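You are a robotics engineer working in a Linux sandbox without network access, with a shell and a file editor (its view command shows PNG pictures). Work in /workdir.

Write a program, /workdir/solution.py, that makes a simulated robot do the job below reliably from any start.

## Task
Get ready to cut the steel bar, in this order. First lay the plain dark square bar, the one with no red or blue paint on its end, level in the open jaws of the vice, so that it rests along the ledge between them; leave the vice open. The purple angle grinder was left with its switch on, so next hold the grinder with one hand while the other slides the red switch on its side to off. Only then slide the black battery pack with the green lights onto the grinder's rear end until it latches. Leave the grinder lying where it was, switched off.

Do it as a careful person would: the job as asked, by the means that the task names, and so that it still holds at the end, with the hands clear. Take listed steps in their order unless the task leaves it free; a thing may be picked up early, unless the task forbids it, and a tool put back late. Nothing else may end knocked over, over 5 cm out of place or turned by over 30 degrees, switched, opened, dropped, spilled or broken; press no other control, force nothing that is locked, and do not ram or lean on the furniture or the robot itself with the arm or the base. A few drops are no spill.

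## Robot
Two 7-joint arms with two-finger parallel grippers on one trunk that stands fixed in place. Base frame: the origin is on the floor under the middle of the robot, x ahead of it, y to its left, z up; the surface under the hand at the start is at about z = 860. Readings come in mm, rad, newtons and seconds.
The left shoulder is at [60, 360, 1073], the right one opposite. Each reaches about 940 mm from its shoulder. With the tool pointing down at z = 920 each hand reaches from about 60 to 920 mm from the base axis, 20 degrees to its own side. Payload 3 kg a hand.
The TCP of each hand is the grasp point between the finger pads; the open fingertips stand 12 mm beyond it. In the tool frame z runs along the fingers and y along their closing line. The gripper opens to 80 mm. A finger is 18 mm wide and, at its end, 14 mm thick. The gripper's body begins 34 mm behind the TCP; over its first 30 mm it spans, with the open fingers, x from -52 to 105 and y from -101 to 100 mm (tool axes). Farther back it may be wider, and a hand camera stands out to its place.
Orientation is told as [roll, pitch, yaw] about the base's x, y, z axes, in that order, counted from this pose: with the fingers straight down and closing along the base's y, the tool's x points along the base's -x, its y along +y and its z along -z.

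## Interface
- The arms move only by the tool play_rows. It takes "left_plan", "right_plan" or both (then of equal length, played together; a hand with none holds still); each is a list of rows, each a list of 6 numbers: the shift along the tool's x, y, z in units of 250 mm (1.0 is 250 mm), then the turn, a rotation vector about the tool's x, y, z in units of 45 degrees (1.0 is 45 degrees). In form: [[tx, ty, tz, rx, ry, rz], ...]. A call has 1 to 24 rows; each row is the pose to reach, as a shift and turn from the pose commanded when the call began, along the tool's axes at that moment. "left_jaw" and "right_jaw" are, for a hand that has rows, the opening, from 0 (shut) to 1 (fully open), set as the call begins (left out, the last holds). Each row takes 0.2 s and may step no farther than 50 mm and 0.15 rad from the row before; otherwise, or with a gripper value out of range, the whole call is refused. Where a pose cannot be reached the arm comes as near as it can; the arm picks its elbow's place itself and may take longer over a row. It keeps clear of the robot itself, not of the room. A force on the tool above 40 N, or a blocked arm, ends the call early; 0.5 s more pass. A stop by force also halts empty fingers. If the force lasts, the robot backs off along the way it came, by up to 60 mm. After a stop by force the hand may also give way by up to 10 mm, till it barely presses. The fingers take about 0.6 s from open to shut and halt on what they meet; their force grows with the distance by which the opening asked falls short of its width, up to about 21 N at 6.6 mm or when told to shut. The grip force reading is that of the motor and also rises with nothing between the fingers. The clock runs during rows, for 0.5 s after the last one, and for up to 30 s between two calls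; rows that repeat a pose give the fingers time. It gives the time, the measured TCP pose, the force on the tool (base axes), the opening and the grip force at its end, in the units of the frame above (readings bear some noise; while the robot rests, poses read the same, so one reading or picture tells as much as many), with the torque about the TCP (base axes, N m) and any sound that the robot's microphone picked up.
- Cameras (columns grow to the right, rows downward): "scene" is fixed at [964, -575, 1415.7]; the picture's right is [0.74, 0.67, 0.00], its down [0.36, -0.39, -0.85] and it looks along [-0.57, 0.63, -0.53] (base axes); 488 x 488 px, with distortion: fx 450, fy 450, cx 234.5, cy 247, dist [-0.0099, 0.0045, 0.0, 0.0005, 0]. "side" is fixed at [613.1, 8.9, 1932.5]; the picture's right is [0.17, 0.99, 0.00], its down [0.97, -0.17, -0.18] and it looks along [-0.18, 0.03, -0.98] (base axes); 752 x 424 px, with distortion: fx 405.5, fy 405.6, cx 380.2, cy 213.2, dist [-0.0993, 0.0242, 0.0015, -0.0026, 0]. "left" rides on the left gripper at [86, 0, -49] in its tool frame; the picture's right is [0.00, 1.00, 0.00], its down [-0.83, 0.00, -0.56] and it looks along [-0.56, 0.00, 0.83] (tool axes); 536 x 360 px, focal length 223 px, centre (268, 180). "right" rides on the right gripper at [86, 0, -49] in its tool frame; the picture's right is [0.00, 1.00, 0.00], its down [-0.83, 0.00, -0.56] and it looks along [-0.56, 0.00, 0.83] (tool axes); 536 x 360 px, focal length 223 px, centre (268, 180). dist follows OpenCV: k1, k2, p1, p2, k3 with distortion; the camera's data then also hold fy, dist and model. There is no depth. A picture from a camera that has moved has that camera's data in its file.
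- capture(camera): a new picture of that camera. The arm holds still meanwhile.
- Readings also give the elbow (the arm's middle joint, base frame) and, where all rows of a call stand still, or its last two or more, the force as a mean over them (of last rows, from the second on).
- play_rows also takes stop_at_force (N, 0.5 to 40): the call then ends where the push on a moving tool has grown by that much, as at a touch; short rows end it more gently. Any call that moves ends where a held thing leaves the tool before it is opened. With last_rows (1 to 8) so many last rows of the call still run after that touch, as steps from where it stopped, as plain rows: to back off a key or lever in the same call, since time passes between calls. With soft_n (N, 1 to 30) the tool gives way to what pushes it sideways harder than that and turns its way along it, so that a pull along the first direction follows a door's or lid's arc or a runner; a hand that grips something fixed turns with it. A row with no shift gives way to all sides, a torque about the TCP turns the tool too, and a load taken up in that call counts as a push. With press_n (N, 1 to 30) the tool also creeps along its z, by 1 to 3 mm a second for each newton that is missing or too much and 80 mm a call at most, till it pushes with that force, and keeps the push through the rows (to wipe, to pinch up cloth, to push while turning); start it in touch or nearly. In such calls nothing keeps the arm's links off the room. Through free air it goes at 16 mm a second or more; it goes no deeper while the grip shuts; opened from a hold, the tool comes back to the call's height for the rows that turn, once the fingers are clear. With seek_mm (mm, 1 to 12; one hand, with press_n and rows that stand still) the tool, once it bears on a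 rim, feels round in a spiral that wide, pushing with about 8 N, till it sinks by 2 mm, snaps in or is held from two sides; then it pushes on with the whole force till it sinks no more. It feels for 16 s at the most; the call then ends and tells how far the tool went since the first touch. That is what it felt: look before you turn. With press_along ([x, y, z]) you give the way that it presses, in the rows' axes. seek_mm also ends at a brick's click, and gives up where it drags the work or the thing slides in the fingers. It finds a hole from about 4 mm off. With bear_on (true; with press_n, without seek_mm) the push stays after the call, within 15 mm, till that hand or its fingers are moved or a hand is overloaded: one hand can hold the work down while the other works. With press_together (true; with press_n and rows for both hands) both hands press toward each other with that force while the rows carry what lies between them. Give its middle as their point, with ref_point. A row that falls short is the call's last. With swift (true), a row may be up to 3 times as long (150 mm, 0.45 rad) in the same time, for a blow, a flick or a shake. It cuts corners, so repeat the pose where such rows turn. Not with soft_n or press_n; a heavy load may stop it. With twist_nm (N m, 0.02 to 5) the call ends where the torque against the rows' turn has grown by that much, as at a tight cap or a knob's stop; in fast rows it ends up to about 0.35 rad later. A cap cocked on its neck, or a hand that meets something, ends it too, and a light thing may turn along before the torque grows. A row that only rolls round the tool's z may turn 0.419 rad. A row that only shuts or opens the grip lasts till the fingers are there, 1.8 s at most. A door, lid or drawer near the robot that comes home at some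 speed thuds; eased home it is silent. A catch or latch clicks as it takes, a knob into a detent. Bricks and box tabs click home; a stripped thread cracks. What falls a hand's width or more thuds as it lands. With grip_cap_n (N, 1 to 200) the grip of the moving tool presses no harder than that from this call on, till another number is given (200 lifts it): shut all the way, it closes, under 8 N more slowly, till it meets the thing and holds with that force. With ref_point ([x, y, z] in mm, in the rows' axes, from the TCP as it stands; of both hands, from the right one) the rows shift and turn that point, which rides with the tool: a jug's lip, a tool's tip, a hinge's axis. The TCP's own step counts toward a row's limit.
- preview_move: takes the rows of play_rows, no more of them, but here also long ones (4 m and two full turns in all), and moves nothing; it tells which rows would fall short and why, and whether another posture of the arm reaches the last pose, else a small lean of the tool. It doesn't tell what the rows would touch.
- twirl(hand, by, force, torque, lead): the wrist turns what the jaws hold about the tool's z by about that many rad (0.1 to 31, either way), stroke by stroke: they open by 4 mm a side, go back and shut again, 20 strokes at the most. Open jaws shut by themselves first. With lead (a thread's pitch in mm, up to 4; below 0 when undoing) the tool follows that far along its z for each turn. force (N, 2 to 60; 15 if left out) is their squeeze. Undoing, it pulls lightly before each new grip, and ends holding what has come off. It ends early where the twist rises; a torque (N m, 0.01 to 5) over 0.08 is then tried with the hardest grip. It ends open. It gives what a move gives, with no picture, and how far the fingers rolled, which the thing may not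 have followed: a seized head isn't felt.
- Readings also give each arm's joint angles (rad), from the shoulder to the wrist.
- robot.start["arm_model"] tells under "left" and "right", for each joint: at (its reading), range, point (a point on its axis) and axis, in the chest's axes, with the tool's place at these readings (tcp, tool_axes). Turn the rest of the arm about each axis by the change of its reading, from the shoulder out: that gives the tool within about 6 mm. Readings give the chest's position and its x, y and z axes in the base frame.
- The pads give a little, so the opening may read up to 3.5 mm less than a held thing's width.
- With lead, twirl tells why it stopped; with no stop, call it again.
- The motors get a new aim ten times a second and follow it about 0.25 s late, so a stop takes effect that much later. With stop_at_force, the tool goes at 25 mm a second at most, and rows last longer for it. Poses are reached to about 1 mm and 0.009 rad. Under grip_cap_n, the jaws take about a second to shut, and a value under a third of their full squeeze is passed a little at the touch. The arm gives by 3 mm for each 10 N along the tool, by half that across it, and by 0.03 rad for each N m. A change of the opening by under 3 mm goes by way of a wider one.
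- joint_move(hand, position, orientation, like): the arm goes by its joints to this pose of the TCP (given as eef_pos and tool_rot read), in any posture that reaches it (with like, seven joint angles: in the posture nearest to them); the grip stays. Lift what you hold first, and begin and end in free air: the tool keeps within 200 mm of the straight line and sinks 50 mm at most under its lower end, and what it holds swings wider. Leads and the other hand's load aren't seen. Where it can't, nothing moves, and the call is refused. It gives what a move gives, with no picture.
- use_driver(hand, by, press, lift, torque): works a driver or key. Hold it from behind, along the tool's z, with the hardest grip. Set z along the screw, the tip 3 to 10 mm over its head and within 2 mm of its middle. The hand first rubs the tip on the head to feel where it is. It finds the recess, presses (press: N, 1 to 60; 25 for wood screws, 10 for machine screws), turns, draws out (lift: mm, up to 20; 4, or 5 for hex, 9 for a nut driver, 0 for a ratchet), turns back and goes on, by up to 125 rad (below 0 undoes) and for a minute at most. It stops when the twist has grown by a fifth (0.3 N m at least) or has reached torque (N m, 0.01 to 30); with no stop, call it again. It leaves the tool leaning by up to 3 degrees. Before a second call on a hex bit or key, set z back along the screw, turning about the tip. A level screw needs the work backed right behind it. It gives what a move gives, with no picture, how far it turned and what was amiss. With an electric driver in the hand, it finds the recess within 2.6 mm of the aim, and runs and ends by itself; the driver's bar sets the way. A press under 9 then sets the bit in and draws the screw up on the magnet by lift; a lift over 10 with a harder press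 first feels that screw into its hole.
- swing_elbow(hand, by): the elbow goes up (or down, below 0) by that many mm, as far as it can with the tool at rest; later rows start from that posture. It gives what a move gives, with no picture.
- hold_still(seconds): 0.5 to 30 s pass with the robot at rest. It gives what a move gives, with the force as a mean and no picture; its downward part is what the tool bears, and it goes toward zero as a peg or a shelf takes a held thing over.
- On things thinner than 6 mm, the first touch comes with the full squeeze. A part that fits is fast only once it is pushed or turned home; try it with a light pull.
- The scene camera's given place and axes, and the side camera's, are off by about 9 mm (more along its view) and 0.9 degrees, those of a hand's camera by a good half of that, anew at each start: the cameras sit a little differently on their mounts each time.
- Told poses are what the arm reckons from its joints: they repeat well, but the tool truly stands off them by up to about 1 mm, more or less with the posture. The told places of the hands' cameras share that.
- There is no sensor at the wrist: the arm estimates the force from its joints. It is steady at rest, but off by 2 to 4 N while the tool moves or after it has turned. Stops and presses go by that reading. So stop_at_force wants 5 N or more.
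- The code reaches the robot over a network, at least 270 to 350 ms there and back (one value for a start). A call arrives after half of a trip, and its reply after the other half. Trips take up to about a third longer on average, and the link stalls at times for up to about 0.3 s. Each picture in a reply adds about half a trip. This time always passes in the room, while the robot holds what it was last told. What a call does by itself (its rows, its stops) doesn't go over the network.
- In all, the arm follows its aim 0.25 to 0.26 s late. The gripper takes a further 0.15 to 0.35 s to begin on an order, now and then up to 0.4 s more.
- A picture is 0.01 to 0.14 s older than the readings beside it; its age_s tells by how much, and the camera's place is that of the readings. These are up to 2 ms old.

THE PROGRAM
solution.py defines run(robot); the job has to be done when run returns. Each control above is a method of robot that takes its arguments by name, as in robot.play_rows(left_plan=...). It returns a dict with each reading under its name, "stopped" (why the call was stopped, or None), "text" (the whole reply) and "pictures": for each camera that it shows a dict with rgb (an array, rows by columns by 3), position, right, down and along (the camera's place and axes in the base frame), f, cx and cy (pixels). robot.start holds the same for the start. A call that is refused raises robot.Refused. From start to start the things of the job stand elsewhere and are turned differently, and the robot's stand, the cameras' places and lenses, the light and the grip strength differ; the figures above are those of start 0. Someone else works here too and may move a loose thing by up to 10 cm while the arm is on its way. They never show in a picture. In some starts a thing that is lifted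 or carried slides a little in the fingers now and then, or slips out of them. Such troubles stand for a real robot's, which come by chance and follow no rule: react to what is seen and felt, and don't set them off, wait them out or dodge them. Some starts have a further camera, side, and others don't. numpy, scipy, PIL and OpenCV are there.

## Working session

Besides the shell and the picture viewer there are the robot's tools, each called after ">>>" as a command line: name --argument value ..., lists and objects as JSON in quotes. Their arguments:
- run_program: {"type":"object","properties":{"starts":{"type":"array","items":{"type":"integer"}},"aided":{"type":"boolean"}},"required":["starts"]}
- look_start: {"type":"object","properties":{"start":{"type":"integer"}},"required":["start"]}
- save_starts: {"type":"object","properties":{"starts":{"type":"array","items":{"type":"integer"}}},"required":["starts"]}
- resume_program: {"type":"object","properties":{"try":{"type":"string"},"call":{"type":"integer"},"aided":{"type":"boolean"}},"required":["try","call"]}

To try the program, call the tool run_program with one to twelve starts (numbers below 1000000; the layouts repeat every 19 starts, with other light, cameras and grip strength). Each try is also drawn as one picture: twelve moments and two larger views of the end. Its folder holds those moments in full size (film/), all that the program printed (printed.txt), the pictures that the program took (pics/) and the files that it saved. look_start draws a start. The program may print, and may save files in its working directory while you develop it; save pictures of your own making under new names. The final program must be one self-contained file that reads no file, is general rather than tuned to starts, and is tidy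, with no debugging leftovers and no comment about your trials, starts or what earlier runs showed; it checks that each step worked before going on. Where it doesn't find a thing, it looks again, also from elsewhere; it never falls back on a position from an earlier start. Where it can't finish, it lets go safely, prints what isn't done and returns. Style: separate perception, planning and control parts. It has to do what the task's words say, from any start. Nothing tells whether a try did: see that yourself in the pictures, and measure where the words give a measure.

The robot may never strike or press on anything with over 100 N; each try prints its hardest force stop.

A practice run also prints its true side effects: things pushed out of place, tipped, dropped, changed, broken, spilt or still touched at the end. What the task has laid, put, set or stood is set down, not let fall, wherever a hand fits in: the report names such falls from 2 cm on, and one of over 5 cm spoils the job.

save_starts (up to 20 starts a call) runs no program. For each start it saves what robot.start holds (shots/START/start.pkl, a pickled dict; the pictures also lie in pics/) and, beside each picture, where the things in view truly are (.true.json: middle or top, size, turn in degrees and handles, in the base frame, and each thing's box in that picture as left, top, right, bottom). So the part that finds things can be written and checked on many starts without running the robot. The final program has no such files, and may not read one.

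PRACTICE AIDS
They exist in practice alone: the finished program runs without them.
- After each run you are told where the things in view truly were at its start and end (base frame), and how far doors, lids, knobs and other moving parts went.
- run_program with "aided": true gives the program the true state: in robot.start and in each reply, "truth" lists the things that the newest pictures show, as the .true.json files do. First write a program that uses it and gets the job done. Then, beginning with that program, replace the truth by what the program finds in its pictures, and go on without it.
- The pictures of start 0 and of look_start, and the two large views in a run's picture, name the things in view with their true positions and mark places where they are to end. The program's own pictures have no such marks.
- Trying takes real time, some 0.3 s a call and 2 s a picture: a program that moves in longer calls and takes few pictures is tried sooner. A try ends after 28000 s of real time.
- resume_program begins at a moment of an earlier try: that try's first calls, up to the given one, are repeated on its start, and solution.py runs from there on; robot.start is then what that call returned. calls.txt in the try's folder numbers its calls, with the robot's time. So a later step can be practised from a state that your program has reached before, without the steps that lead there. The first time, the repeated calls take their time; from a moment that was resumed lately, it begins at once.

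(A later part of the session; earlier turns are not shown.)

```bash
cd /workdir && cat p/30_percept.py p/35_scene.py
```

```text
# ----------------------------------------------------------------------------------------------
# Perception
# ----------------------------------------------------------------------------------------------

BENCH_GUESS = 860
CHANNELS = ("light", "purple", "green", "red", "blue")


class Shot:
    """One picture from a hand's camera."""

    def __init__(self, eye, picture, opening):
        self.eye, self.focal = eye, picture["f"]
        self.centre = np.array([picture["cx"], picture["cy"]]) - 0.5
        self.told = frame(picture["position"], rigid([picture[k] for k in ("right", "down", "along")]))
        self.fingers = fingers(round(opening), slack=3)
        rgb = np.float32(picture["rgb"]) + 2
        cast = np.median((rgb / rgb.mean(2, keepdims=True)).reshape(-1, 3), 0)
        self.rgb = rgb / cast
        red, green, blue = cv2.GaussianBlur(self.rgb, (0, 0), 0.7).transpose(2, 0, 1)
        light = (red + green + blue) / 3 + 10
        hues = (np.minimum(red, blue) - green, green - np.maximum(red, blue),
                red - np.maximum(green, blue), blue - np.maximum(red, green))
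        self.looks = np.dstack([np.log(light)] + [np.clip(hue / light, 0, 1) for hue in hues])

    @property
    def pose(self):
        return shift(*-self.eye.offset) @ self.told @ self.eye.correction

    @property
    def tool(self):
        return shift(*-self.eye.offset) @ self.told @ inverse(CAMERA)

    def project(self, points):
        local = apply(inverse(self.pose), points)
        return local[..., :2] / np.maximum(local[..., 2:], 1) * self.focal + self.centre

    def shows(self, points, others=()):
        """Which points lie in the picture and are hidden neither by fingers nor by other things."""
        pixels = self.project(points)
        seen = ((pixels > 3) & (pixels < np.array(self.rgb.shape[1::-1]) - 4)).all(1)
        for shape, pose in (Thing(self.fingers, self.tool), *others):
            back = inverse(pose)
            shares = shape.crossings(apply(back, self.pose[:3, 3]), apply(back, points[seen]))
            seen[seen] = shares.min(1) > 0.998
        return seen

    def sample(self, image, pixels):
        """The image's values at a table of pixel positions."""
        return cv2.remap(image, np.float32(pixels), None, cv2.INTER_LINEAR,
                         borderMode=cv2.BORDER_REPLICATE)


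class Eye:
    """A hand's camera. It learns from its own pictures how it sits on its mount."""

    def __init__(self):
        self.correction, self.offset = np.eye(4), np.zeros(3)
        self.offsets, self.views, self.matches = [], [], []
        self.sift = cv2.SIFT_create(1500, contrastThreshold=0.012, enable_precise_upscale=True)

    def take(self, picture, tool, opening):
        """Makes a shot of the picture, whose told place is tied to the tool's own readings."""
        shot = Shot(self, picture, opening)
        self.offsets.append(shot.told[:3, 3] - (tool @ CAMERA)[:3, 3])
        self.offset = np.median(self.offsets, 0)
        return shot

    def learn(self, shot):
        """Matches the shot's features with those of the earlier shots."""
        grey = np.uint8(255 * np.clip(shot.rgb.mean(2) / 255, 0, 1) ** 0.7)
        keys, marks = self.sift.detectAndCompute(grey, None)
        if len(keys) < 2:
            return
        pixels = np.array([key.pt for key in keys])
        rays = unit(np.c_[(pixels - shot.centre) / shot.focal, np.ones(len(keys))])
        free = shot.shows(apply(shot.pose, 300 * rays))
        rays, marks = rays[free], np.sqrt(marks / marks.sum(1, keepdims=True))[free]
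        for k, (_, old_rays, old_marks) in enumerate(self.views):
            for best, *rest in cv2.BFMatcher().knnMatch(marks, old_marks, k=2):
                if rest and best.distance < 0.8 * rest[0].distance:
                    self.matches.append([len(self.views), k, *rays[best.queryIdx], *old_rays[best.trainIdx]])
        self.views.append((shot.told, rays, marks))

    def calibrate(self, focal):
        """Finds the correction under which matched rays meet, and gives the points where they do."""
        told = np.array([view[0] for view in self.views])

        def correction(x):
            return frame(x[:3], Rotation.from_rotvec(x[3:], degrees=True).as_matrix())

        def meet(x, matches):
            first, second = (told @ correction(x))[matches[:, :2].astype(int).T]
            a = np.einsum("nij,nj->ni", first[:, :3, :3], matches[:, 2:5])
            b = np.einsum("nij,nj->ni", second[:, :3, :3], matches[:, 5:])
            across, base = np.cross(a, b), (second - first)[:, :3, 3]
            sine = np.linalg.norm(across, axis=1) + 1e-9
            depths = np.array([(np.cross(base, ray) * across).sum(1) / sine ** 2 for ray in (b, a)])
            miss = (base * across).sum(1) / sine / (np.hypot(*depths) + 1) * focal
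            sound = (sine > 0.1) & (depths.min(0) > 60) & (depths.max(0) < 900)
            return miss, first[:, :3, 3] + a * depths[0, :, None] - self.offset, sound

        x, matches = np.zeros(6), np.array(self.matches).reshape(-1, 8)
        miss, points, sound = meet(x, matches)
        matches = matches[sound & (abs(miss) < 16) & (abs(points[:, 2] - BENCH_GUESS) < 150)]
        prior = 0.3 / np.repeat([6, 0.6], 3)
        for scale in (4, 1.5, 0.5, 0.3):
            x = least_squares(lambda x: np.r_[meet(x, matches)[0], x * prior], x,
                              loss="cauchy", f_scale=scale).x
        self.correction = correction(x)
        miss, points, _ = meet(x, matches)
        return points[abs(miss) < 0.7]


def commonest(values, width):
    """The place where the values lie thickest."""
    peak = values[np.argmax((abs(values[:, None] - values) < width).sum(1))]
    return np.median(values[abs(values - peak) < 2 * width])


def contrast(steps, inner, outer):
    """How well changes of the looks, going outward, fit the edge between two tones: 0 to 1."""
    light, purple, green = steps[..., 0], steps[..., 1], steps[..., 2]
    inner, outer = inner[:, None], outer[:, None]
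    fit = np.select(
        [inner == "green", inner == "purple", outer == "purple", (inner == "dark") & (outer == "bench")],
        [3 * green, -3 * purple + 0.3 * abs(light), 3 * purple + 0.3 * abs(light), light], abs(light))
    return np.clip(np.where(inner == "green", -fit, fit) / 0.3, 0, 1)


Edges = namedtuple("Edges", "points normals scale offsets weights")


def measure_edges(shape, pose, shot, others, reach):
    """The picture's edges within reach (px) of each contour point of the shape at this pose."""
    camera = shot.pose
    points, normals, inner, outer = shape.outline(apply(inverse(pose), camera[:3, 3]))
    points, normals = apply(pose, points), normals @ pose[:3, :3].T
    seen = shot.shows(points, others)
    if not seen.any():
        return None
    points, normals, inner, outer = points[seen], normals[seen], inner[seen], outer[seen]
    pixels = shot.project(points)
    across = unit((normals @ camera[:3, :3])[:, :2])
    scale = ((shot.project(points + 0.1 * normals) - pixels) * across).sum(1) / 0.1
    places = np.arange(-reach - 2, reach + 2.1, 0.5)
    track = pixels[:, None] + places[:, None] * across[:, None]
    aside = across[:, None, ::-1] * [-1, 1]
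    colours = sum(shot.sample(shot.rgb, track + k * aside) for k in (-1.2, 0, 1.2))
    looks = shot.sample(shot.looks[..., :3], track)
    slope = np.linalg.norm(colours[:, 5:-1] - colours[:, 1:-5], axis=2)
    slope += np.linalg.norm(colours[:, 4:-2] - colours[:, 2:-4], axis=2)
    before, peak, after = slope[:, :-2], slope[:, 1:-1], slope[:, 2:]
    offsets = places[4:-4] + 0.25 * (before - after) / np.minimum(before - 2 * peak + after, -1e-6)
    weights = contrast(looks[:, 7:-1] - looks[:, 1:-7], inner, outer) * (peak > before) * (peak >= after)
    return Edges(points, normals, scale, np.clip(offsets, -reach, reach), weights)


Fit = namedtuple("Fit", "pose quality count")
ON_BENCH = np.array([20, 20, 0.2, 0.1, 0.1, 10])


def refine(shape, pose, shots, others=(), freedom=ON_BENCH, axes=np.eye(3), widths=(3, 1.5, 0.8, 0.6)):
    """Draws the shape's contours onto the pictures' edges.

    The freedom tells how far the pose may be off, in shifts along and turns about the axes. The
    quality is the share of the contour that has found its edge.
    """
    basis = np.kron(np.diag([1, np.pi / 180]), axes) * freedom
    total = np.zeros(6)
    for width in widths:
        found = [measure_edges(shape, pose, shot, others, np.ceil(3 * width)) for shot in shots]
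        found = [edges for edges in found if edges]
        if not found:
            return Fit(pose, 0.0, 0)
        points, normals, scale, offsets, weights = map(np.concatenate, zip(*found))
        pivot = apply(pose, shape.middle)
        rates = np.c_[normals, np.cross(points - pivot, normals)] @ basis * scale[:, None]
        step = np.zeros(6)
        for _ in range(8):
            pull = weights * np.exp(-0.5 * ((offsets - (rates @ step)[:, None]) / width) ** 2)
            pull /= (pull.sum(1, keepdims=True) + 0.15) * 4 * width ** 2
            system = rates.T * pull.sum(1) @ rates + np.eye(6)
            step = np.linalg.solve(system, rates.T @ (pull * offsets).sum(1) - total)
        total += step
        slide, spin = np.split(basis @ step, 2)
        pose = frame(pivot + slide, Rotation.from_rotvec(spin).as_matrix()) @ shift(*-pivot) @ pose
    near = abs(offsets - (rates @ step)[:, None]) < np.maximum(1, 0.8 * scale)[:, None]
    return Fit(pose, (weights * near).max(1).mean(), len(points))


class Overview:
    """The shots' edges and colours, redrawn as seen from straight above at any level."""

    CELL, LAYER = 4, 12

    def __init__(self, shots, bench, low, high):
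        self.shots, self.bench, self.layers = shots, bench, {}
        self.grid = np.dstack(np.meshgrid(*[np.arange(a, b, self.CELL) for a, b in zip(low, high)]))

    def layer(self, index):
        if index not in self.layers:
            points = np.dstack([self.grid, np.full(self.grid.shape[:2], self.bench + index * self.LAYER)])
            total, weights = 0, 0.3
            for shot in self.shots:
                rays = unit(points - shot.pose[:3, 3])
                coarse = points[::3, ::3]
                seen = np.float32(shot.shows(coarse.reshape(-1, 3))).reshape(coarse.shape[:2])
                weight = cv2.resize(seen, points.shape[1::-1]) * np.float32(rays[..., 2:] ** 4)[..., 0]
                looks = shot.sample(shot.looks[..., :3], shot.project(points))
                gx, gy = (cv2.Sobel(looks[..., 0], -1, *order) / 4 for order in ((1, 0), (0, 1)))
                size = np.hypot(gx, gy) + 1e-6
                gx, gy, strength = gx / size, gy / size, size / (size + 0.25)
                maps = np.dstack([gx, gy, gx * gx - gy * gy, 2 * gx * gy]) * strength[..., None]
                maps = np.dstack([maps, np.clip(looks[..., 1:] * 6 - 0.4, 0, 1)])
                total, weights = total + maps * weight[..., None], weights + weight[..., None]
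            self.layers[index] = cv2.GaussianBlur(total / weights, (0, 0), 0.6).transpose(2, 0, 1).copy()
        return self.layers[index]

    def propose(self, shape, rest, count, sweep=360):
        """The likeliest poses of a shape that lies on the bench as in the pose at rest."""
        points, normals, inner, outer = shape.outline(apply(inverse(rest), (0, 0, 5000)))
        some = slice(None, None, len(points) // 110 + 1)
        points, normals = apply(rest, points)[some], (normals @ rest[:3, :3].T)[some]
        inner, outer, halves = inner[some], outer[some], np.int32(normals @ (0.5, 1, 0) > 0)
        margin = int(abs(np.hypot(*points[:, :2].T)).max() / self.CELL) + 3
        rows, columns = np.array(self.grid.shape[:2])
        levels = np.int32((points[:, 2] - 1) / self.LAYER)
        layers = {k: np.pad(self.layer(k), ((0, 0), (margin, margin), (margin, margin))) for k in set(levels)}
        best, yaws = np.full((rows, columns), -np.inf), np.zeros((rows, columns))

        def window(level, place):
            column, row = np.rint(place[:2] / self.CELL).astype(int) + margin
            return layers[level][:, row:row + rows, column:column + columns]

        for yaw in np.arange(0, sweep, max(3, 110 // margin)):
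            spin, sides = turn("z", yaw), np.zeros((2, rows, columns), np.float32)
            for point, normal, level, tone, behind, side in zip(
                    apply(spin, points), apply(spin, normals), levels, inner, outer, halves):
                (nx, ny, _), maps, score = np.float32(normal), window(level, point), sides[side]
                if tone == "dark" and behind == "bench":
                    score += nx * maps[0] + ny * maps[1]
                else:
                    score += (nx * nx - ny * ny) * maps[2] + 2 * nx * ny * maps[3]
                if tone in CHANNELS:
                    score += 2 * window(level, point - 4 * normal)[3 + CHANNELS.index(tone)]
            score = sides.min(0)
            yaws[score > best], best = yaw, np.maximum(best, score)
        peaks = np.argwhere(best == cv2.dilate(best, np.ones((7, 7))))
        peaks = peaks[np.argsort(-best[tuple(peaks.T)])[:count]]
        return [shift(*self.grid[k], self.bench) @ turn("z", yaws[k]) @ rest for k in map(tuple, peaks)]


def slide_along(pose, shots, others):
    """Shifts the bar's pose along its line to where the pictures show both of its sides."""
    middles = np.arange(-150, 151, 2)
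    score = -0.002 * abs(middles)
    for shot in shots:
        edges = measure_edges(BAR_LINE, pose, shot, others, 1.5)
        if edges:
            places = apply(inverse(pose), edges.points)[:, 0]
            score += (abs(places - middles[:, None]) < BAR_LENGTH / 2) @ (edges.weights.max(1) - 0.25)
    return pose @ shift(middles[score.argmax()])


def painted(pose, shots, others):
    """Whether the bar at this pose bears red or blue paint."""
    points = apply(pose, np.linspace((-BAR_LENGTH / 2, 0, 2), (BAR_LENGTH / 2, 0, 2), 56))
    paint, views = np.zeros(len(points)), np.zeros(len(points))
    for shot in shots:
        seen = shot.shows(points, others)
        paint += seen * (shot.sample(shot.looks[..., 3:], shot.project(points)[None])[0].max(1) > 0.45)
        views += seen
    return (paint > views / 2).sum() >= 2


def switch_place(grinder, shot, others):
    """Where along the grinder the red switch is seen, or None."""
    along = np.arange(SWITCH_OFF - 25, SWITCH_ON + 25, 0.5)
    levels = np.arange(AXIS_LEVEL - 8, AXIS_LEVEL + 9)
    points = apply(grinder, [(x, SWITCH_SIDE, z) for z in levels for x in along])
    red = shot.sample(shot.looks[..., 3], shot.project(points)[None]).reshape(len(levels), -1) > 0.35
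    covered = along[red.mean(0) > 0.4]
    if shot.shows(points, others).mean() < 0.9 or not 15 < len(covered) / 2 < 45:
        return None
    return covered.mean()


class Scene:
    """Where the bench and the things on it are."""

    AREA = (180, -760), (1040, 760)
    SURE = {"vice": 0.42, "grinder": 0.45, "pack": 0.45, "bar": 0.5}
    RESTS = {"vice": [np.eye(4)], "grinder": [np.eye(4)], "bar": [shift(z=BAR_WIDTH / 2)],
             "pack": [shift(z=PACK_SIZE[2] / 2)]}

    def __init__(self):
        self.bench, self.poses, self.last_seen = BENCH_GUESS, {}, {}

    def things(self, *without):
        return [Thing(SHAPES[name], pose) for name, pose in self.poses.items() if name not in without]

    def forget(self, name, pose):
        """The thing's place is no longer known; it is likely to be near this pose."""
        self.poses.pop(name, None)
        self.last_seen[name] = pose[:3, 3]

    def map_bench(self, shots, points):
        """Finds the bench's height and all things. The points are places that were seen twice."""
        heights = np.sort(points[:, 2])
        if len(heights) > 50:
            self.bench = commonest(heights[:len(heights) // 3], 2)
        overview = Overview(shots, self.bench, *self.AREA)
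        loose = ON_BENCH + [0, 0, 5, 0, 0, 0]
        for name in SHAPES:
            self.pick(name, self.guesses(name, overview), shots, freedom=loose)
        levels = [self.poses[name][2, 3] for name in ("vice", "grinder") if name in self.poses]
        self.bench = np.mean(levels or self.bench)
        for name, pose in self.poses.items():
            pose[2, 3] = self.bench + self.RESTS[name][0][2, 3]

    def guesses(self, name, overview):
        count, sweep = (8, 180) if name == "bar" else (3, 360)
        return [pose for rest in self.RESTS[name]
                for pose in overview.propose(SHAPES[name], rest, count, sweep)]

    def fit(self, name, pose, shots, others, freedom=ON_BENCH):
        """The thing's fit near the pose; its quality is naught if it cannot be that thing."""
        fit = refine(SHAPES[name], pose, shots, others, freedom)
        if name == "bar" and fit.quality > 0.3:
            fit = refine(BAR, slide_along(fit.pose, shots, others), shots, others, freedom)
            if painted(fit.pose, shots, others):
                return fit._replace(quality=0.0)
        return fit._replace(quality=fit.quality * min(1, fit.count / 50))

    def pick(self, name, guesses, shots, others=(), freedom=ON_BENCH):
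        """Notes the best fitting guess as the thing's pose, if it fits well."""
        others = [*self.things(name), *others]
        fits = [self.fit(name, pose, shots, others, freedom) for pose in guesses]
        best = max(fits, key=lambda fit: fit.quality)
        if best.quality > self.SURE[name]:
            self.poses[name] = best.pose
        return best.quality > self.SURE[name]

    def locate(self, name, shots, others=(), around=None):
        """Looks for the thing round the given place, or else all over the bench."""
        low, high = self.AREA if around is None else (around[:2] - 220, around[:2] + 220)
        return self.pick(name, self.guesses(name, Overview(shots, self.bench, low, high)), shots, others)

    def track(self, name, shot, others=()):
        """Measures the thing anew, provided that it is still about where it was."""
        pose, others = self.poses[name], [*self.things(name), *others]
        fit = self.fit(name, pose, [shot], others)
        if fit.quality < 0.7:
            for guess in self.guesses(name, Overview([shot], self.bench, pose[:2, 3] - 300, pose[:2, 3] + 300)):
                if difference(guess, pose)[0] < 70:
                    rival = self.fit(name, guess, [shot], others)
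                    fit = rival if rival.quality > fit.quality + 0.1 else fit
        if fit.quality > 0.75 * self.SURE[name]:
            self.poses[name] = fit.pose
        return fit.quality > 0.75 * self.SURE[name]

    def bar_in_vice(self, shot):
        fit = refine(RAISED_BAR, self.poses["bar"], [shot], self.things("bar"), np.array([5, 5, 1, 0.1, 1, 3]))
        self.poses["bar"] = fit.pose
        ends = apply(inverse(self.poses["vice"]) @ fit.pose, [(-JAW_END, 0, 0), (JAW_END, 0, 0)])
        off = abs(ends - (GAP_MIDDLE, 0, LEDGE_TOP + BAR_WIDTH / 2)).max(0)
        return fit.quality > 0.3 and off[0] < (GAP_WIDTH - BAR_WIDTH) / 2 + 2 and off[2] < 4

    def pack_on_grinder(self, shot):
        if not (self.track("pack", shot) and self.track("grinder", shot)):
            return False
        return max(difference(self.poses["grinder"] @ PACK_HOME, self.poses["pack"])) < 5


def in_hand(name, grasp, shot, others):
    """The tool's pose on the thing that it holds, which may have slid between the pads, or None."""
    shape = RAISED_BAR if name == "bar" else SHAPES[name]
    axes, freedom = shot.tool[:3, :3], np.array([10, 0.5, 10, 0.5, 10, 0.5])

    def attempt(x, z, tilt):
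        pose = shot.tool @ shift(x, 0, z) @ turn("y", tilt) @ inverse(grasp)
        fit = refine(shape, pose, [shot], others, freedom, axes, widths=(5, 3, 1.5, 1))
        return fit._replace(quality=fit.quality * min(1, fit.count / 15) - 0.002 * np.hypot(x, z))

    best = attempt(0, 0, 0)
    if best.quality < 0.6:
        tries = product((-8, 0, 8), (-4, 0, 6, 12), (-12, 0, 12))
        rival = max((attempt(*slide) for slide in tries), key=lambda fit: fit.quality)
        best = rival if rival.quality > best.quality + 0.2 else best
    return inverse(best.pose) @ shot.tool if best.quality > 0.45 else None
```

```bash
cd /workdir && cat p/40_arm.py p/45_plan.py
```

```text
# ----------------------------------------------------------------------------------------------
# Planning
# ----------------------------------------------------------------------------------------------

class Arm:
    """Kinematics of one arm, for many postures at once. Joint angles are in rad."""

    REST = np.array([0, 0, 0, 1.9, 0, 1.4, -0.8])
    PULL = np.array([0.1, 0.05, 0.15, 0, 0.05, 0, 0])
    ROLLS = (-3.0, -0.8, 1.4)
    LINK_RADIUS = 70
    HAND = [(0, -45, -15, 30), (0, 45, -15, 30), (0, -70, -80, 55), (0, 0, -80, 50), (0, 70, -80, 55),
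            (88, 0, -65, 30), (0, 0, -150, 55), (0, 0, -220, 55)]

    def __init__(self, start, side):
        model = start["arm_model"][side]
        chest = frame(start["chest position"], rigid(start["chest axes"]))
        self.side, self.zero = side, np.array(model["at"])
        self.low, self.high = np.array(model["range"]).T
        self.points = apply(chest, model["point"])
        self.axes = unit(np.array(model["axis"]) @ chest[:3, :3].T)
        self.tool = chest @ frame(model["tcp"], rigid(model["tool_axes"]))
        self.skews = np.array([np.cross(np.eye(3), axis) for axis in self.axes])

    def forward(self, postures):
        """The tool's poses, and the points and axes of the joints."""
        angles = (np.atleast_2d(postures) - self.zero)[..., None, None]
        motion = np.tile(np.eye(4), (len(angles), 1, 1))
        points, axes = [], []
        for j, skew in enumerate(self.skews):
            rotation = motion[:, :3, :3]
            points.append(rotation @ self.points[j] + motion[:, :3, 3])
            axes.append(rotation @ self.axes[j])
            swing = np.sin(angles[:, j]) * skew + (1 - np.cos(angles[:, j])) * (skew @ skew)
            motion[:, :3, :3] = rotation + rotation @ swing
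            motion[:, :3, 3] = points[-1] - motion[:, :3, :3] @ self.points[j]
        return motion @ self.tool, np.stack(points, 1), np.stack(axes, 1)

    def follow(self, poses, postures, rounds):
        """Postures for the poses near the given ones, and the ease of each: 0 to 1, or -1."""
        middle, half = (self.low + self.high) / 2, (self.high - self.low) / 2
        for k in range(rounds):
            now, points, axes = self.forward(postures)
            spin = Rotation.from_matrix(poses[:, :3, :3] @ now[:, :3, :3].transpose(0, 2, 1))
            error = np.c_[(poses - now)[:, :3, 3] / 300, spin.as_rotvec()]
            rates = np.concatenate([np.cross(axes, now[:, None, :3, 3] - points) / 300, axes], 2)
            jacobian = rates.transpose(0, 2, 1)
            wish = (self.REST - postures) * self.PULL - 0.6 * ((postures - middle) / half) ** 7
            wish *= k < rounds - 6
            left = error[..., None] - jacobian @ wish[..., None]
            step = (rates @ np.linalg.solve(jacobian @ rates + 2e-3 * np.eye(6), left))[..., 0] + wish
            step *= np.minimum(1, 0.4 / (abs(step).max(1, keepdims=True) + 1e-9))
            postures = np.clip(postures + step, self.low + 0.02, self.high - 0.02)
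        margin = np.minimum(postures - self.low, self.high - postures).min(1)
        ease = np.minimum(np.minimum(margin / 0.5, (postures[:, 3] - 0.6) / 0.4), 1)
        reached = (np.linalg.norm(error, axis=1) < 0.003) & (ease > 0.15)
        return postures, np.where(reached, ease, -1.0)

    def solve(self, chains):
        """For each chain of poses: the postures that lead through it most easily, and their ease."""
        count, chains = len(chains), np.repeat(chains, len(self.ROLLS), 0)
        postures = np.tile(self.REST, (len(chains), 1))
        postures[:, 6] = np.resize(self.ROLLS, len(chains))
        steps, ease = [], 1
        for poses in chains.transpose(1, 0, 2, 3):
            postures, ease_here = self.follow(poses, postures, rounds=16 if steps else 40)
            steps.append(postures)
            ease = np.minimum(ease, ease_here)
        merit = ease - 0.01 * abs(postures - self.REST).sum(1)
        best = merit.reshape(count, -1).argmax(1) + len(self.ROLLS) * np.arange(count)
        return np.stack(steps, 1)[best], ease[best]

    def legs(self, start, goal):
        """The ends of legs on the joints' straight way, on each of which the tool goes nearly straight."""
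        places = self.forward(np.linspace(start, goal, 9))[0][:, :3, 3]
        stray = np.linalg.norm(places - np.linspace(places[0], places[-1], 9), axis=1).max()
        if stray < 140 and places[:, 2].min() > places[[0, -1], 2].min() - 35:
            return [goal]
        return self.legs(start, (start + goal) / 2) + self.legs((start + goal) / 2, goal)

    def balls(self, postures, load=()):
        """Balls (x, y, z, radius) that cover the links, and such as cover the hand and its load."""
        tools, points, _ = self.forward(postures)
        joints = np.concatenate([points[:, :1] - (0, 0, 300), points[:, [0, 2, 3, 4]]], 1)
        links = np.concatenate(np.linspace(joints[:, :-1], joints[:, 1:], 6), 1)
        hand = np.array([*self.HAND, *[(*point, 8) for point in load]], float)
        centres = hand[:, :3] @ tools[:, :3, :3].transpose(0, 2, 1) + tools[:, None, :3, 3]
        return np.insert(links, 3, self.LINK_RADIUS, 2), np.insert(centres, 3, hand[:, 3], 2)


def back(tool, distance):
    return tool @ shift(z=-distance)


def above(pose, height):
    return shift(z=height) @ pose


def hand_at(tool, opening):
    return [Thing(PALM, tool), Thing(fingers(round(opening)), tool)]


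def gap(firsts, seconds, least=30):
    """The distance between two groups of things, as far as it is under the least."""
    for pair in product(firsts, seconds):
        for one, other in (pair, pair[::-1]):
            points = apply(inverse(other.pose) @ one.pose, one.shape.rim)
            near = points[np.linalg.norm(points - other.shape.middle, axis=1) < other.shape.radius + least]
            least = other.shape.distance(near).min(initial=least) if len(near) else least
    return least


def ball_gap(firsts, seconds):
    distances = np.linalg.norm(firsts[..., None, :3] - seconds[..., None, :, :3], axis=-1)
    return (distances - firsts[..., None, 3] - seconds[..., None, :, 3]).min((-2, -1))


def sight(target, yaw, lean, distance):
    """The tool's pose at which its camera looks at the target, leaning so much from straight down."""
    slant = np.degrees(np.arccos(CAMERA[2, 2]))
    aim = turn("zy", yaw, slant - lean) @ DOWN @ frame(rotation=CAMERA[:3, :3])
    return frame(target) @ aim @ shift(z=-distance) @ inverse(CAMERA)


def cheapest(options, surcharge):
    """Of the options, which are (cost, ...), the cheapest once the surcharge is added, or None."""
    best, lowest = None, np.inf
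    for option in sorted(options, key=lambda option: option[0]):
        if option[0] >= lowest:
            break
        total = option[0] + surcharge(*option[1:])
        if total < lowest:
            best, lowest = option[1:], total
    return best


def tightness(room, wanted=15, needed=6):
    """The surcharge for having this much room."""
    return np.inf if room < needed else 1.5 * max(0, wanted - room) / (wanted - needed)


Grasp = namedtuple("Grasp", "tool width opening")


def bar_grasps(offsets=(64, 52, 76, 40)):
    """Grasps near an end of the bar, as the fingers have to stay outside the jaws; with their costs."""
    for end, offset, tilt, flip in product((0, 180), offsets, (0, 10, -10, 20, -20), (0, 180)):
        dip = FINGER_REACH * np.cos(np.radians(tilt)) + FINGER_WIDTH / 2 * abs(np.sin(np.radians(tilt)))
        tool = turn("z", end) @ shift(offset, 0, dip + 1 - BAR_WIDTH / 2) @ turn("yz", tilt, flip) @ DOWN
        yield abs(offset - 64) / 25 + abs(tilt) / 22 + flip / 900, Grasp(tool, BAR_WIDTH, 36)


def pack_grasps():
    """Grasps across the top of the pack, which leave its plate and its release tab free."""
    for lean, flip in [*product((0, 15, -15, 30, 45, 55), [0]), *product((0, -15, -30), [180])]:
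        tool = shift(-3, 0, 30.5) @ turn("yz", -lean, 180 + flip) @ DOWN @ shift(z=-abs(lean) / 10)
        yield abs(lean) / 60 + flip / 200, Grasp(tool, PACK_SIZE[1], FULL_OPENING)


def grinder_grasps():
    """Grasps that lean away from the switch: across the foot either way, or round the side handle."""
    for lean, flip in [*product((45, 55, 30, 15), [0]), *product((45, 55), [180])]:
        tool = shift(FOOT_MIDDLE + 1, 0, FOOT_TOP - 9) @ turn("yz", -lean, flip) @ DOWN
        yield flip / 400, Grasp(tool, FOOT_WIDTH, FULL_OPENING)
    for lean, flip in [*product((45, 60, 72), [90]), *product((45, 55), [-90])]:
        tool = shift(FOOT_MIDDLE, lean / 4, FOOT_TOP - 6) @ turn("xz", -lean, flip) @ DOWN
        yield 0.6 - flip / 500, Grasp(tool, FOOT_DEPTH, 40)
    for out, flip in product((20, 40), (90, -90)):
        tool = shift(0, HANDLE_GRIP, AXIS_LEVEL) @ turn("yxz", 28, out, flip) @ DOWN @ shift(z=-3)
        yield 0.8, Grasp(tool, HANDLE_WIDTH, 56)


def switch_pushes():
    """Poses of the shut hand about the corner of a fingertip that works the switch."""
    corner = shift(-FINGER_WIDTH / 2, -FINGER_THICKNESS, FINGER_REACH)
    slants = ((28, 25, 12), (20, 25, 12), (36, 25, 12), (28, 25, 30), (36, 15, 12), (28, 15, 12),
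              (12, 25, 12), (28, 35, 0), (20, 35, 0))
    for (rank, (out, lean, twist)), flip in product(enumerate(slants), (0, 180)):
        tool = turn("xyz", out, -lean, 180 + twist) @ DOWN @ inverse(corner) @ turn("z", flip)
        yield rank / 40 + flip / 400, tool


class Planner:
    """Chooses hands, grasps and ways that are within reach and clear of things."""

    HOVER, NEAR, OPEN_SPACE = 145, 60, 65
    CARRY = {"bar": 160, "pack": 205}
    HEADROOM, BACK_WALL = 125, 130
    SWITCH_WAY = ((RIDGE + 7, -60, 160), (RIDGE + 7, -44, AXIS_LEVEL + 2),
                  (RIDGE + 7, SWITCH_SIDE, AXIS_LEVEL + 2), (RIDGE - 14, SWITCH_SIDE, AXIS_LEVEL + 2))
    SURVEY = ((600, 400, 70, 10), (560, 130, 45, 35), (600, 330, 0, 35), (430, 330, 0, 0),
              (450, 40, -60, 0), (700, 200, -80, 10), (520, 300, -100, 40), (720, 380, -170, 0),
              (500, 200, -175, 35))

    def __init__(self, scene, start):
        self.scene, self.arms = scene, {side: Arm(start, side) for side in SIDES}
        self.failures = []

    def blame(self, side, tool):
        """The surcharge for a grasp like those that have failed."""
        return sum(0.5 for failed_side, failed in self.failures
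                   if failed_side == side and max(difference(failed, tool)) < 20)

    @staticmethod
    def parking(side):
        return shift(330, SIDES[side] * 620, 1250) @ DOWN

    def survey(self, side):
        sign = SIDES[side]
        return [sight((x, sign * y, self.scene.bench), sign * yaw, lean, 410) for x, y, yaw, lean in self.SURVEY]

    def views(self, place):
        """The nearer hand, and poses from which it sees the place from several sides."""
        side = "left" if place[1] > 0 else "right"
        poses = np.array([sight((*place[:2], self.scene.bench), yaw, lean, 370)
                          for yaw in range(0, 360, 72) for lean in (15, 35)])
        ease = self.arms[side].solve(poses[:, None])[1].reshape(-1, 2)
        return side, [poses[2 * k + pair.argmax()] for k, pair in enumerate(ease) if pair.max() > 0]

    def carried(self, name, pose):
        return above(pose, self.scene.bench + self.CARRY[name] - pose[2, 3])

    def hover(self, tool, distance=HOVER):
        """The tool drawn back, and raised if need be until the whole hand is above the things."""
        tool = back(tool, distance)
        low = min(apply(pose, shape.rim)[:, 2].min() for shape, pose in hand_at(tool, FULL_OPENING))
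        return above(tool, max(0, self.scene.bench + self.HEADROOM + 10 - low))

    def stations(self, name, pose, tool):
        """The tool's poses round a thing that it grasps: at a distance, on it, and lifting it."""
        lifted = self.carried(name, pose) if name in self.CARRY else pose
        return [self.hover(pose @ tool), pose @ tool, lifted @ tool]

    def room(self, tools, opening, things):
        """The hand's least distance from the things, and its palm's from the bench."""
        low = min(apply(tool, PALM.rim)[:, 2].min() for tool in tools) - self.scene.bench
        return min(low, gap([part for tool in tools for part in hand_at(tool, opening)], things))

    def room_to_grasp(self, name, pose, grasp):
        tool = pose @ grasp.tool
        near = back(tool, self.NEAR)
        tools = [tool, *line(tool, near, 30, 1), *line(near, self.hover(tool), 45, 1)]
        if gap([Thing(PALM, grasp.tool)], [Thing(SHAPES[name], np.eye(4))]) < 2:
            return 0
        return self.room(tools, grasp.opening, self.scene.things(name))

    def way_out(self, side, name, pose, grasp, open_space=None):
        """The thing's poses on a free way up, which may first have to slide it out from under another.

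        Where open space is asked for, the way stays on the bench and ends so far from other things.
        """
        others, top = self.scene.things(name), self.carried(name, pose)

        def room(poses, least):
            return min(gap([Thing(SHAPES[name], pose) for pose in poses], others, least),
                       self.room([pose @ grasp.tool for pose in poses], grasp.width, others))

        start = above(pose, 2 if open_space else 5)
        needed = min(room([start], 8), 8) - 1
        for x, y in sorted(product((0, 30, -30, 60, -60, 100, -100), repeat=2), key=lambda xy: np.hypot(*xy)):
            aside = shift(*turn("z", heading(pose))[:3, :2] @ (x, y))
            way = [start, aside @ start, aside @ (start if open_space else top)]
            if open_space and gap([Thing(SHAPES[name], way[1])], others, open_space) < open_space:
                continue
            if (room(line(*way[:2], 10, 1), 8) >= needed and room(line(*way[1:], 12, 1), 12) >= min(needed + 3, 10)
                    and self.arms[side].solve([np.array(way) @ grasp.tool])[1][0] > 0.25):
                return way
        return None

    def bar_goals(self, tool):
        """Poses of the bar along the ledge, as central as the fingers allow."""
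        end = np.sign(tool[0, 3])
        tips = apply(tool, [(x * FINGER_WIDTH / 2, 0, FINGER_REACH) for x in (-1, 1)])
        spare = max(0, JAW_END + 5 - (end * tips[:, 0]).min())
        ledge = self.scene.poses["vice"] @ shift(GAP_MIDDLE, 0, LEDGE_TOP + BAR_WIDTH / 2)
        return [ledge @ turn("z", yaw) @ shift(end * spare) for yaw in (90, -90)]

    def pack_goals(self, _tool):
        return [self.scene.poses["grinder"] @ PACK_HOME]

    def transfer(self, name, grasps, goals):
        """The hand and the grasp with which to take the thing to one of its goals, and which that is."""
        pose, options = self.scene.poses[name], []
        moves = [(cost, grasp, k, goal) for cost, grasp in grasps for k, goal in enumerate(goals(grasp.tool))]
        for side, arm in self.arms.items():
            fetch = arm.solve([self.stations(name, pose, grasp.tool) for _, grasp, _, _ in moves])[1]
            place = arm.solve([self.stations(name, goal, grasp.tool)[::-1] for _, grasp, _, goal in moves])[1]
            options += [(cost - ease + self.blame(side, pose @ grasp.tool), side, grasp, k, goal)
                        for (cost, grasp, k, goal), ease in zip(moves, np.minimum(fetch, place)) if ease > 0]

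        def surcharge(side, grasp, _k, goal):
            cost = tightness(self.room_to_grasp(name, pose, grasp))
            if cost == np.inf or self.room_to_grasp(name, goal, grasp) < 2:
                return np.inf
            return cost if self.way_out(side, name, pose, grasp) else np.inf

        best = cheapest(options, surcharge)
        return best and best[:3]

    def dragging(self):
        """The hand and the grasp with which to drag the bar into the open."""
        pose, grasps, options = self.scene.poses["bar"], list(bar_grasps((0, 40, 64, 85, 100))), []
        for side, arm in self.arms.items():
            eases = arm.solve([self.stations("bar", pose, grasp.tool)[:2] for _, grasp in grasps])[1]
            options += [(cost / 3 - ease + self.blame(side, pose @ grasp.tool), side, grasp)
                        for (cost, grasp), ease in zip(grasps, eases) if ease > 0]

        def surcharge(side, grasp):
            cost = tightness(self.room_to_grasp("bar", pose, grasp), needed=2)
            return cost if cost < np.inf and self.way_out(side, "bar", pose, grasp, self.OPEN_SPACE) else np.inf

        return cheapest(options, surcharge)

    def switch_way(self, push):
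        return [self.scene.poses["grinder"] @ shift(*corner) @ push for corner in self.SWITCH_WAY]

    def switching(self):
        """The hand that holds the grinder, its grasp, and how the other hand pushes the switch."""
        grinder, holds, pushes = self.scene.poses["grinder"], list(grinder_grasps()), list(switch_pushes())
        options = []
        for side, other in (tuple(SIDES), tuple(SIDES)[::-1]):
            held = self.arms[side].solve([self.stations("grinder", grinder, grasp.tool) for _, grasp in holds])
            pushed = self.arms[other].solve([self.switch_way(push) for _, push in pushes])
            for (hold, postures, ease), (push, path, push_ease) in product(zip(holds, *held), zip(pushes, *pushed)):
                if min(ease, push_ease) > 0:
                    blame = self.blame(side, grinder @ hold[1].tool) + self.blame(other, grinder @ push[1])
                    cost = hold[0] + push[0] - (ease + push_ease) / 2 + blame
                    options.append((cost, side, hold[1], push[1], other, postures[1], path))

        def surcharge(side, grasp, push, other, posture, path):
            links, hand = self.arms[side].balls(posture)
            other_links, other_hand = self.arms[other].balls(path)
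            apart = min(ball_gap(np.hstack([links, hand]), other_links).min(), ball_gap(links, other_hand).min())
            if apart < 10:
                return np.inf
            way = self.switch_way(push)
            tools = [way[0], *line(way[0], way[1], 45, 1), way[-1]]
            holder = hand_at(grinder @ grasp.tool, grasp.opening)
            room = min(self.room(tools, 0, [*holder, *self.scene.things("grinder")]),
                       self.room_to_grasp("grinder", grinder, grasp))
            return tightness(room, 25) + tightness(apart, 60, 10)

        best = cheapest(options, surcharge)
        return best and best[:3]

    def route(self, side, start, goal, load, other_posture):
        """The postures on a way to the goal that keeps hand and load clear of things and the other arm."""
        arm, middle = self.arms[side], (start + goal) / 2
        other = next(self.arms[name] for name in SIDES if name != side)
        detours = middle + np.random.default_rng(0).normal(0, 0.35, (80, 7))
        vias = np.vstack([middle, np.clip(detours, arm.low + 0.3, arm.high - 0.3)])
        paths = np.vstack([np.linspace(start, vias, 12), np.linspace(vias, goal, 12)])
        links, hand = arm.balls(paths.reshape(-1, 7), load)
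        room = np.min([(hand[..., 2] - hand[..., 3]).min(1) - self.scene.bench - self.HEADROOM,
                       (hand[..., 0] - hand[..., 3]).min(1) - self.BACK_WALL,
                       ball_gap(np.hstack([links, hand]), np.hstack(other.balls(other_posture))) - 50], 0)
        room = room.reshape(paths.shape[:2])
        enough = min(room[0, 0] - 5, room[-1, 0] - 5, 0)
        best = np.argmax(np.minimum(room.min(0), enough) - 5 * np.linalg.norm(vias - middle, axis=1))
        return arm.legs(start, vias[best]) + arm.legs(vias[best], goal) if best else arm.legs(start, goal)
```

```bash
cd /workdir && cat p/50_hand.py p/60_job.py
```

```text
# ----------------------------------------------------------------------------------------------
# Control
# ----------------------------------------------------------------------------------------------

Load = namedtuple("Load", "name grasp spot")


class Hand:
    """Moves one arm and its gripper, and keeps their latest readings."""

    MAX_ROWS, SHIFT_UNIT, TURN_UNIT = 24, 250, np.pi / 4

    def __init__(self, robot, side):
        self.robot, self.side, self.eye = robot, side, Eye()
        self.load, self.heard, self.squeezing = None, "", False
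        self.read(robot.start)

    def read(self, reply):
        """Takes in a reply, and tells whether its call ran to the end."""
        position, angles, self.posture, self.opening, self.force = (
            np.array(reply[f"{self.side}_{key}"])
            for key in ("eef_pos", "tool_rot", "joint angles", "grip_width", "contact_force"))
        self.pose = frame(position, Rotation.from_euler("xyz", angles).as_matrix()) @ DOWN
        self.heard += reply.get("heard") or ""
        if self.load and not self.spans(self.load.grasp.width):
            raise Retry(f"the {self.load.name} slipped out of the fingers")
        return not reply["stopped"]

    def spans(self, width):
        return abs(self.opening - width) < 3.5

    def look(self):
        picture = self.robot.capture(camera=self.side)["pictures"][self.side]
        return self.eye.take(picture, self.pose, float(self.opening))

    def carried(self):
        """The thing in the hand, as a list of one or none."""
        return [Thing(SHAPES[self.load.name], self.pose @ inverse(self.load.grasp.tool))] if self.load else []

    def body(self):
        return hand_at(self.pose, float(self.opening)) + self.carried()

    def swing(self, pose, posture):
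        """Goes through free air, by the joints."""
        angles = Rotation.from_matrix((pose @ DOWN)[:3, :3]).as_euler("xyz")
        try:
            reply = self.robot.joint_move(hand=self.side, position=pose[:3, 3].tolist(),
                                          orientation=angles.tolist(), like=posture.tolist())
        except self.robot.Refused as refusal:
            raise Retry(f"the {self.side} arm finds no way: {refusal}") from None
        if not self.read(reply):
            raise Retry(f"the {self.side} arm was stopped on its way")

    def play(self, rows, **options):
        return self.read(self.robot.play_rows(**{f"{self.side}_plan": rows}, **options))

    def glide(self, *poses, step=25, guard=None):
        """Goes along straight lines, ending early at the guard's force; tells whether it arrived."""
        path = [pose for ends in zip((self.pose, *poses), poses) for pose in line(*ends, step, 4)]
        options = {"stop_at_force": guard} if guard else {}
        for first in range(0, len(path), self.MAX_ROWS):
            moves = inverse(self.pose) @ np.array(path[first:first + self.MAX_ROWS])
            spins = Rotation.from_matrix(moves[:, :3, :3]).as_rotvec()
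            if not self.play(np.c_[moves[:, :3, 3] / self.SHIFT_UNIT, spins / self.TURN_UNIT].tolist(), **options):
                return False
        return difference(self.pose, poses[-1])[0] < 5

    def move(self, *poses, step=25, guard=None):
        """A glide that has to arrive."""
        if not self.glide(*poses, step=step, guard=guard):
            raise Retry(f"the {self.side} hand did not get through")

    def settle(self, pose):
        """Takes out the small error that a longer move has left."""
        for _ in range(2):
            if max(difference(self.pose, pose)) > 0.4:
                self.glide(pose, pose)

    def set_jaw(self, opening):
        self.play([[0] * 6] * 3, **{f"{self.side}_jaw": opening / FULL_OPENING})
        self.squeezing = self.opening > opening + 5


# ----------------------------------------------------------------------------------------------
# The job
# ----------------------------------------------------------------------------------------------

class Job:
    """The steps of the job. Each one checks its result, and raises Retry if it has not worked."""

    ATTEMPTS = 6

    def __init__(self, robot):
        self.scene = Scene()
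        self.planner = Planner(self.scene, robot.start)
        self.hands = {side: Hand(robot, side) for side in SIDES}
        self.trying = []

    # Getting about

    def other(self, hand):
        return next(other for other in self.hands.values() if other is not hand)

    def go(self, hand, *chain):
        """Takes the hand to the first pose, in a posture that leads on through the others."""
        arm = self.planner.arms[hand.side]
        postures, ease = arm.solve([chain])
        if ease[0] < 0:
            raise Retry(f"the {hand.side} arm does not reach")
        load = [point for shape, pose in hand.carried()
                for point in apply(inverse(hand.pose) @ pose, shape.rim[::len(shape.rim) // 30])]
        *vias, goal = self.planner.route(hand.side, hand.posture, postures[0, 0], load, self.other(hand).posture)
        for via in vias:
            hand.swing(arm.forward(via)[0][0], via)
        hand.swing(chain[0], goal)

    def park(self, hand):
        if difference(hand.pose, self.planner.parking(hand.side))[0] > 20:
            self.go(hand, self.planner.parking(hand.side))

    def use(self, side):
        """That side's hand, once the other one is out of its way."""
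        self.park(self.other(self.hands[side]))
        return self.hands[side]

    def rise(self, hand):
        """Backs the hand away from the things on the bench."""
        if difference(hand.pose, self.planner.hover(hand.pose, 0))[0] > 5:
            near = back(hand.pose, self.planner.NEAR)
            hand.glide(near, self.planner.hover(near, 0), step=15)

    # Finding things

    def survey(self):
        """Looks over the bench with both cameras, calibrates them, and finds the things."""
        shots, points = [], []
        for side in SIDES:
            hand = self.use(side)
            for shot in self.tour(hand, self.planner.survey(side)):
                hand.eye.learn(shot)
                shots.append(shot)
            points.append(hand.eye.calibrate(shots[-1].focal))
        self.scene.map_bench(shots, np.vstack(points))

    def tour(self, hand, poses):
        """Shots from those of the poses that the hand gets to."""
        for pose in poses:
            try:
                self.go(hand, pose)
            except Retry:
                continue
            yield hand.look()

    def find(self, name):
        """Makes sure that the thing's place is known: looks round where it last was, then everywhere."""
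        if name in self.scene.poses:
            return
        shots, place = [], self.scene.last_seen.get(name)
        if place is not None:
            side, poses = self.planner.views(place)
            for shot in self.tour(self.use(side), poses):
                shots.append(shot)
                if len(shots) > 1 and self.scene.locate(name, shots, around=place):
                    return
        for side in SIDES:
            shots += self.tour(self.use(side), self.planner.survey(side))
        if not self.scene.locate(name, shots):
            raise GiveUp(f"the {name} is nowhere to be seen")

    def watch(self, hand, name, shot):
        """Measures the thing's pose anew, and tells whether it is about where it was."""
        before, hiding = self.scene.poses[name], hand.carried() + self.other(hand).body()
        if self.scene.track(name, shot, hiding):
            distance, angle = difference(before, self.scene.poses[name])
            return distance < 10 and angle < 5
        self.scene.forget(name, before)
        raise Retry(f"the {name} is not where it was")

    # Handling things

    def grip(self, hand, name, grasp):
        """Closes in on the thing, looking again on the way, and shuts the fingers on it."""
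        self.go(hand, *self.planner.stations(name, self.scene.poses[name], grasp.tool))
        if not hand.spans(grasp.opening):
            hand.set_jaw(grasp.opening)
        for distance in (self.planner.NEAR, 0):
            if not self.watch(hand, name, hand.look()):
                raise Retry(f"the {name} has moved")
            tool = self.scene.poses[name] @ grasp.tool
            if not distance:
                self.trying.append((hand.side, tool))
                hand.settle(back(tool, self.planner.NEAR))
            hand.glide(back(tool, distance), step=10, guard=9)
            if difference(hand.pose, back(tool, distance))[0] > 4:
                raise Retry(f"something was in the way to the {name}")
        hand.set_jaw(0)
        if not hand.spans(grasp.width):
            hand.set_jaw(grasp.opening)
            raise Retry(f"the fingers missed the {name}")

    def take(self, side, name, grasp, open_space=None):
        """Grips the thing and takes it along its way out; gives the hand."""
        hand = self.use(side)
        self.grip(hand, name, grasp)
        pose = self.scene.poses[name]
        way = self.planner.way_out(side, name, pose, grasp, open_space)
        if not way:
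            raise Retry(f"there is no way out for the {name}")
        spot = above(way[-1], pose[2, 3] - way[-1][2, 3])
        hand.load = Load(name, grasp._replace(tool=inverse(pose) @ hand.pose), spot)
        self.scene.forget(name, pose)
        hand.move(*[pose @ hand.load.grasp.tool for pose in way], step=10)
        self.inspect_load(hand, hand.look())
        return hand

    def inspect_load(self, hand, shot):
        """Measures how the thing now sits between the fingers."""
        name, grasp, _ = hand.load
        tool = in_hand(name, grasp.tool, shot, self.scene.things())
        if tool is not None:
            hand.load = hand.load._replace(grasp=grasp._replace(tool=tool))

    def bring(self, hand, goal):
        """Carries the load to above the goal."""
        self.go(hand, *self.planner.stations(hand.load.name, goal, hand.load.grasp.tool)[::-1])

    def lower(self, hand, goal):
        """Lowers the load until it bears on something; gives its height over the goal then."""
        tool = goal @ hand.load.grasp.tool
        height = hand.pose[2, 3] - tool[2, 3]
        if height < 16 or hand.glide(above(tool, height), above(tool, 16), step=10, guard=9):
            hand.glide(above(tool, -3), step=1.5, guard=6)
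        return hand.pose[2, 3] - tool[2, 3]

    def release(self, hand):
        (_, pose), = hand.carried()
        load, hand.load = hand.load, None
        self.scene.poses[load.name] = pose
        hand.set_jaw(load.grasp.opening)
        self.rise(hand)

    def recover(self):
        """Sets down what is held, and takes both hands up."""
        for hand in self.hands.values():
            if hand.load and hand.spans(hand.load.grasp.width):
                try:
                    self.put_back(hand)
                except Retry as trouble:
                    print(f"While putting things back: {trouble}.")
            if hand.load and not hand.spans(hand.load.grasp.width):
                self.scene.forget(hand.load.name, hand.pose)
                hand.load = None
        for hand in sorted(self.hands.values(), key=lambda hand: hand.opening):
            if hand.squeezing and not hand.load:
                hand.set_jaw(min(hand.opening + 24, FULL_OPENING))
            self.rise(hand)

    def put_back(self, hand):
        """Sets the load down on the free spot from which it was lifted."""
        name, grasp, spot = hand.load
        (_, pose), = hand.carried()
        if pose[2, 3] - spot[2, 3] < 10:
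            spot = above(pose, spot[2, 3] - pose[2, 3])
        elif np.hypot(*(pose - spot)[:2, 3]) > 10:
            hand.glide(self.planner.carried(name, pose) @ grasp.tool, step=10)
            self.bring(hand, spot)
        self.lower(hand, spot)
        self.release(hand)

    def persist(self, step):
        for _ in range(self.ATTEMPTS):
            self.trying = []
            try:
                return step()
            except Retry as trouble:
                print(f"Trying again: {trouble}.")
                self.planner.failures += self.trying
                self.recover()
        raise GiveUp("too many attempts went wrong")

    # The steps

    def lay_bar(self):
        self.find("vice")
        self.find("bar")
        plan = self.planner.transfer("bar", list(bar_grasps()), self.planner.bar_goals)
        if not plan and (drag := self.planner.dragging()):
            self.put_back(self.take(drag[0], "bar", drag[1], self.planner.OPEN_SPACE))
            plan = self.planner.transfer("bar", list(bar_grasps()), self.planner.bar_goals)
        if not plan:
            raise GiveUp("neither hand can take the bar to the vice")
        side, grasp, choice = plan
        hand = self.take(side, "bar", grasp)
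        self.bring(hand, self.planner.bar_goals(hand.load.grasp.tool)[choice])
        for _ in range(3):
            shot = hand.look()
            self.inspect_load(hand, shot)
            self.scene.track("vice", shot, hand.carried())
            goal = self.planner.bar_goals(hand.load.grasp.tool)[choice]
            if self.lower(hand, goal) < 5:
                break
            hand.move(self.planner.carried("bar", goal) @ hand.load.grasp.tool, step=10)
        else:
            raise Retry("the bar does not go down between the jaws")
        self.release(hand)
        hand.set_jaw(FULL_OPENING)
        if not self.scene.bar_in_vice(hand.look()):
            self.scene.forget("bar", goal)
            raise Retry("the bar is not seen on the ledge")

    def switch_off(self):
        self.find("grinder")
        plan = self.planner.switching()
        if not plan:
            raise GiveUp("the hands cannot both get at the grinder")
        side, grasp, push = plan
        holder = self.use(side)
        pusher = self.other(holder)
        self.grip(holder, "grinder", grasp)
        pusher.set_jaw(0)
        self.trying.append((pusher.side, self.scene.poses["grinder"] @ push))
        self.go(pusher, *self.planner.switch_way(push))
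        for depth in (0, 1.5, 3, None):
            shot = pusher.look()
            self.watch(pusher, "grinder", shot)
            place = switch_place(self.scene.poses["grinder"], shot, holder.body())
            if "click" in pusher.heard if place is None else place < (SWITCH_ON + 2 * SWITCH_OFF) / 3:
                break
            if depth is None or not holder.spans(grasp.width):
                raise Retry("the switch did not go to off")
            self.push_switch(pusher, push, depth)
        self.park(pusher)
        holder.set_jaw(grasp.opening)
        self.rise(holder)

    def push_switch(self, hand, push, depth):
        over, beside, start, end = self.planner.switch_way(push)
        inward = shift(*depth * self.scene.poses["grinder"][:3, 1])
        hand.move(beside, step=10, guard=9)
        hand.settle(beside)
        hand.glide(inward @ start, step=1.5, guard=6)
        hand.glide(end @ inverse(start) @ hand.pose, step=1.5, guard=10)
        hand.glide(beside, step=5)
        hand.move(over, step=15)

    def fit_pack(self):
        self.find("grinder")
        self.find("pack")
        plan = self.planner.transfer("pack", list(pack_grasps()), self.planner.pack_goals)
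        if not plan:
            raise GiveUp("neither hand can take the pack to the grinder")
        hand = self.take(plan[0], "pack", plan[1])
        for _ in range(4):
            home, = self.planner.pack_goals(None)
            tool = hand.load.grasp.tool
            self.bring(hand, home)
            hand.move(self.planner.carried("pack", home) @ shift(-30 if tool[0, 0] > 0 else 140) @ tool)
            shot = hand.look()
            self.inspect_load(hand, shot)
            if self.watch(hand, "grinder", shot) and self.slide_on(hand):
                break
        else:
            raise Retry("the pack does not latch")
        self.release(hand)
        if not self.scene.pack_on_grinder(hand.look()):
            self.scene.forget("pack", home)
            raise Retry("the pack is not seen on the grinder")

    def slide_on(self, hand):
        """Slides the pack down between the rails and tells whether it latched; if not, lifts it off."""
        home, = self.planner.pack_goals(None)
        entry, behind = RAIL_TOP - PACK_HOME[2, 3] - PLATE_END, 2.5
        height, hand.heard = entry + FOOT_TOP - RAIL_TOP + 6, ""

        def tool(x, y, z):
            return home @ shift(x, y, z) @ hand.load.grasp.tool

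        hand.move(tool(-behind, 0, height + 25), step=15)
        for aside in (0, 1.5, -1.5, 3, -3):
            hand.glide(tool(-behind, aside, height), step=5, guard=9)
            hand.settle(tool(-behind, aside, height))
            if hand.glide(tool(-behind, aside, entry - 8), step=2, guard=6):
                hand.glide(tool(-behind, aside, 10), step=5, guard=9)
                hand.glide(tool(-behind, aside, -1), step=1.5, guard=6)
            height = hand.pose[2, 3] - tool(0, 0, 0)[2, 3]
            if height < entry - 8:
                break
            behind += 2 * (height > entry + 5)
            height += 5
            hand.glide(above(hand.pose, 5), step=2)
        if height < 5 and "snap" not in hand.heard:
            hand.glide(tool(3, aside, -1), step=1, guard=6)
        if "snap" not in hand.heard:
            hand.move(tool(-behind, aside, height), self.planner.carried("pack", home) @ hand.load.grasp.tool, step=5)
        return "snap" in hand.heard


def run(robot):
    job = Job(robot)
    steps = {"the bar is not laid in the vice": job.lay_bar,
             "the grinder is not switched off": job.switch_off,
             "the battery pack is not on the grinder": job.fit_pack}
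    try:
        job.persist(job.survey)
        for missing, step in list(steps.items()):
            job.persist(step)
            del steps[missing]
    except (GiveUp, robot.Refused) as trouble:
        print(f"Giving up: {trouble}.")
        job.recover()
    print(f"Not done: {'; '.join(steps)}." if steps else "Done.")
```

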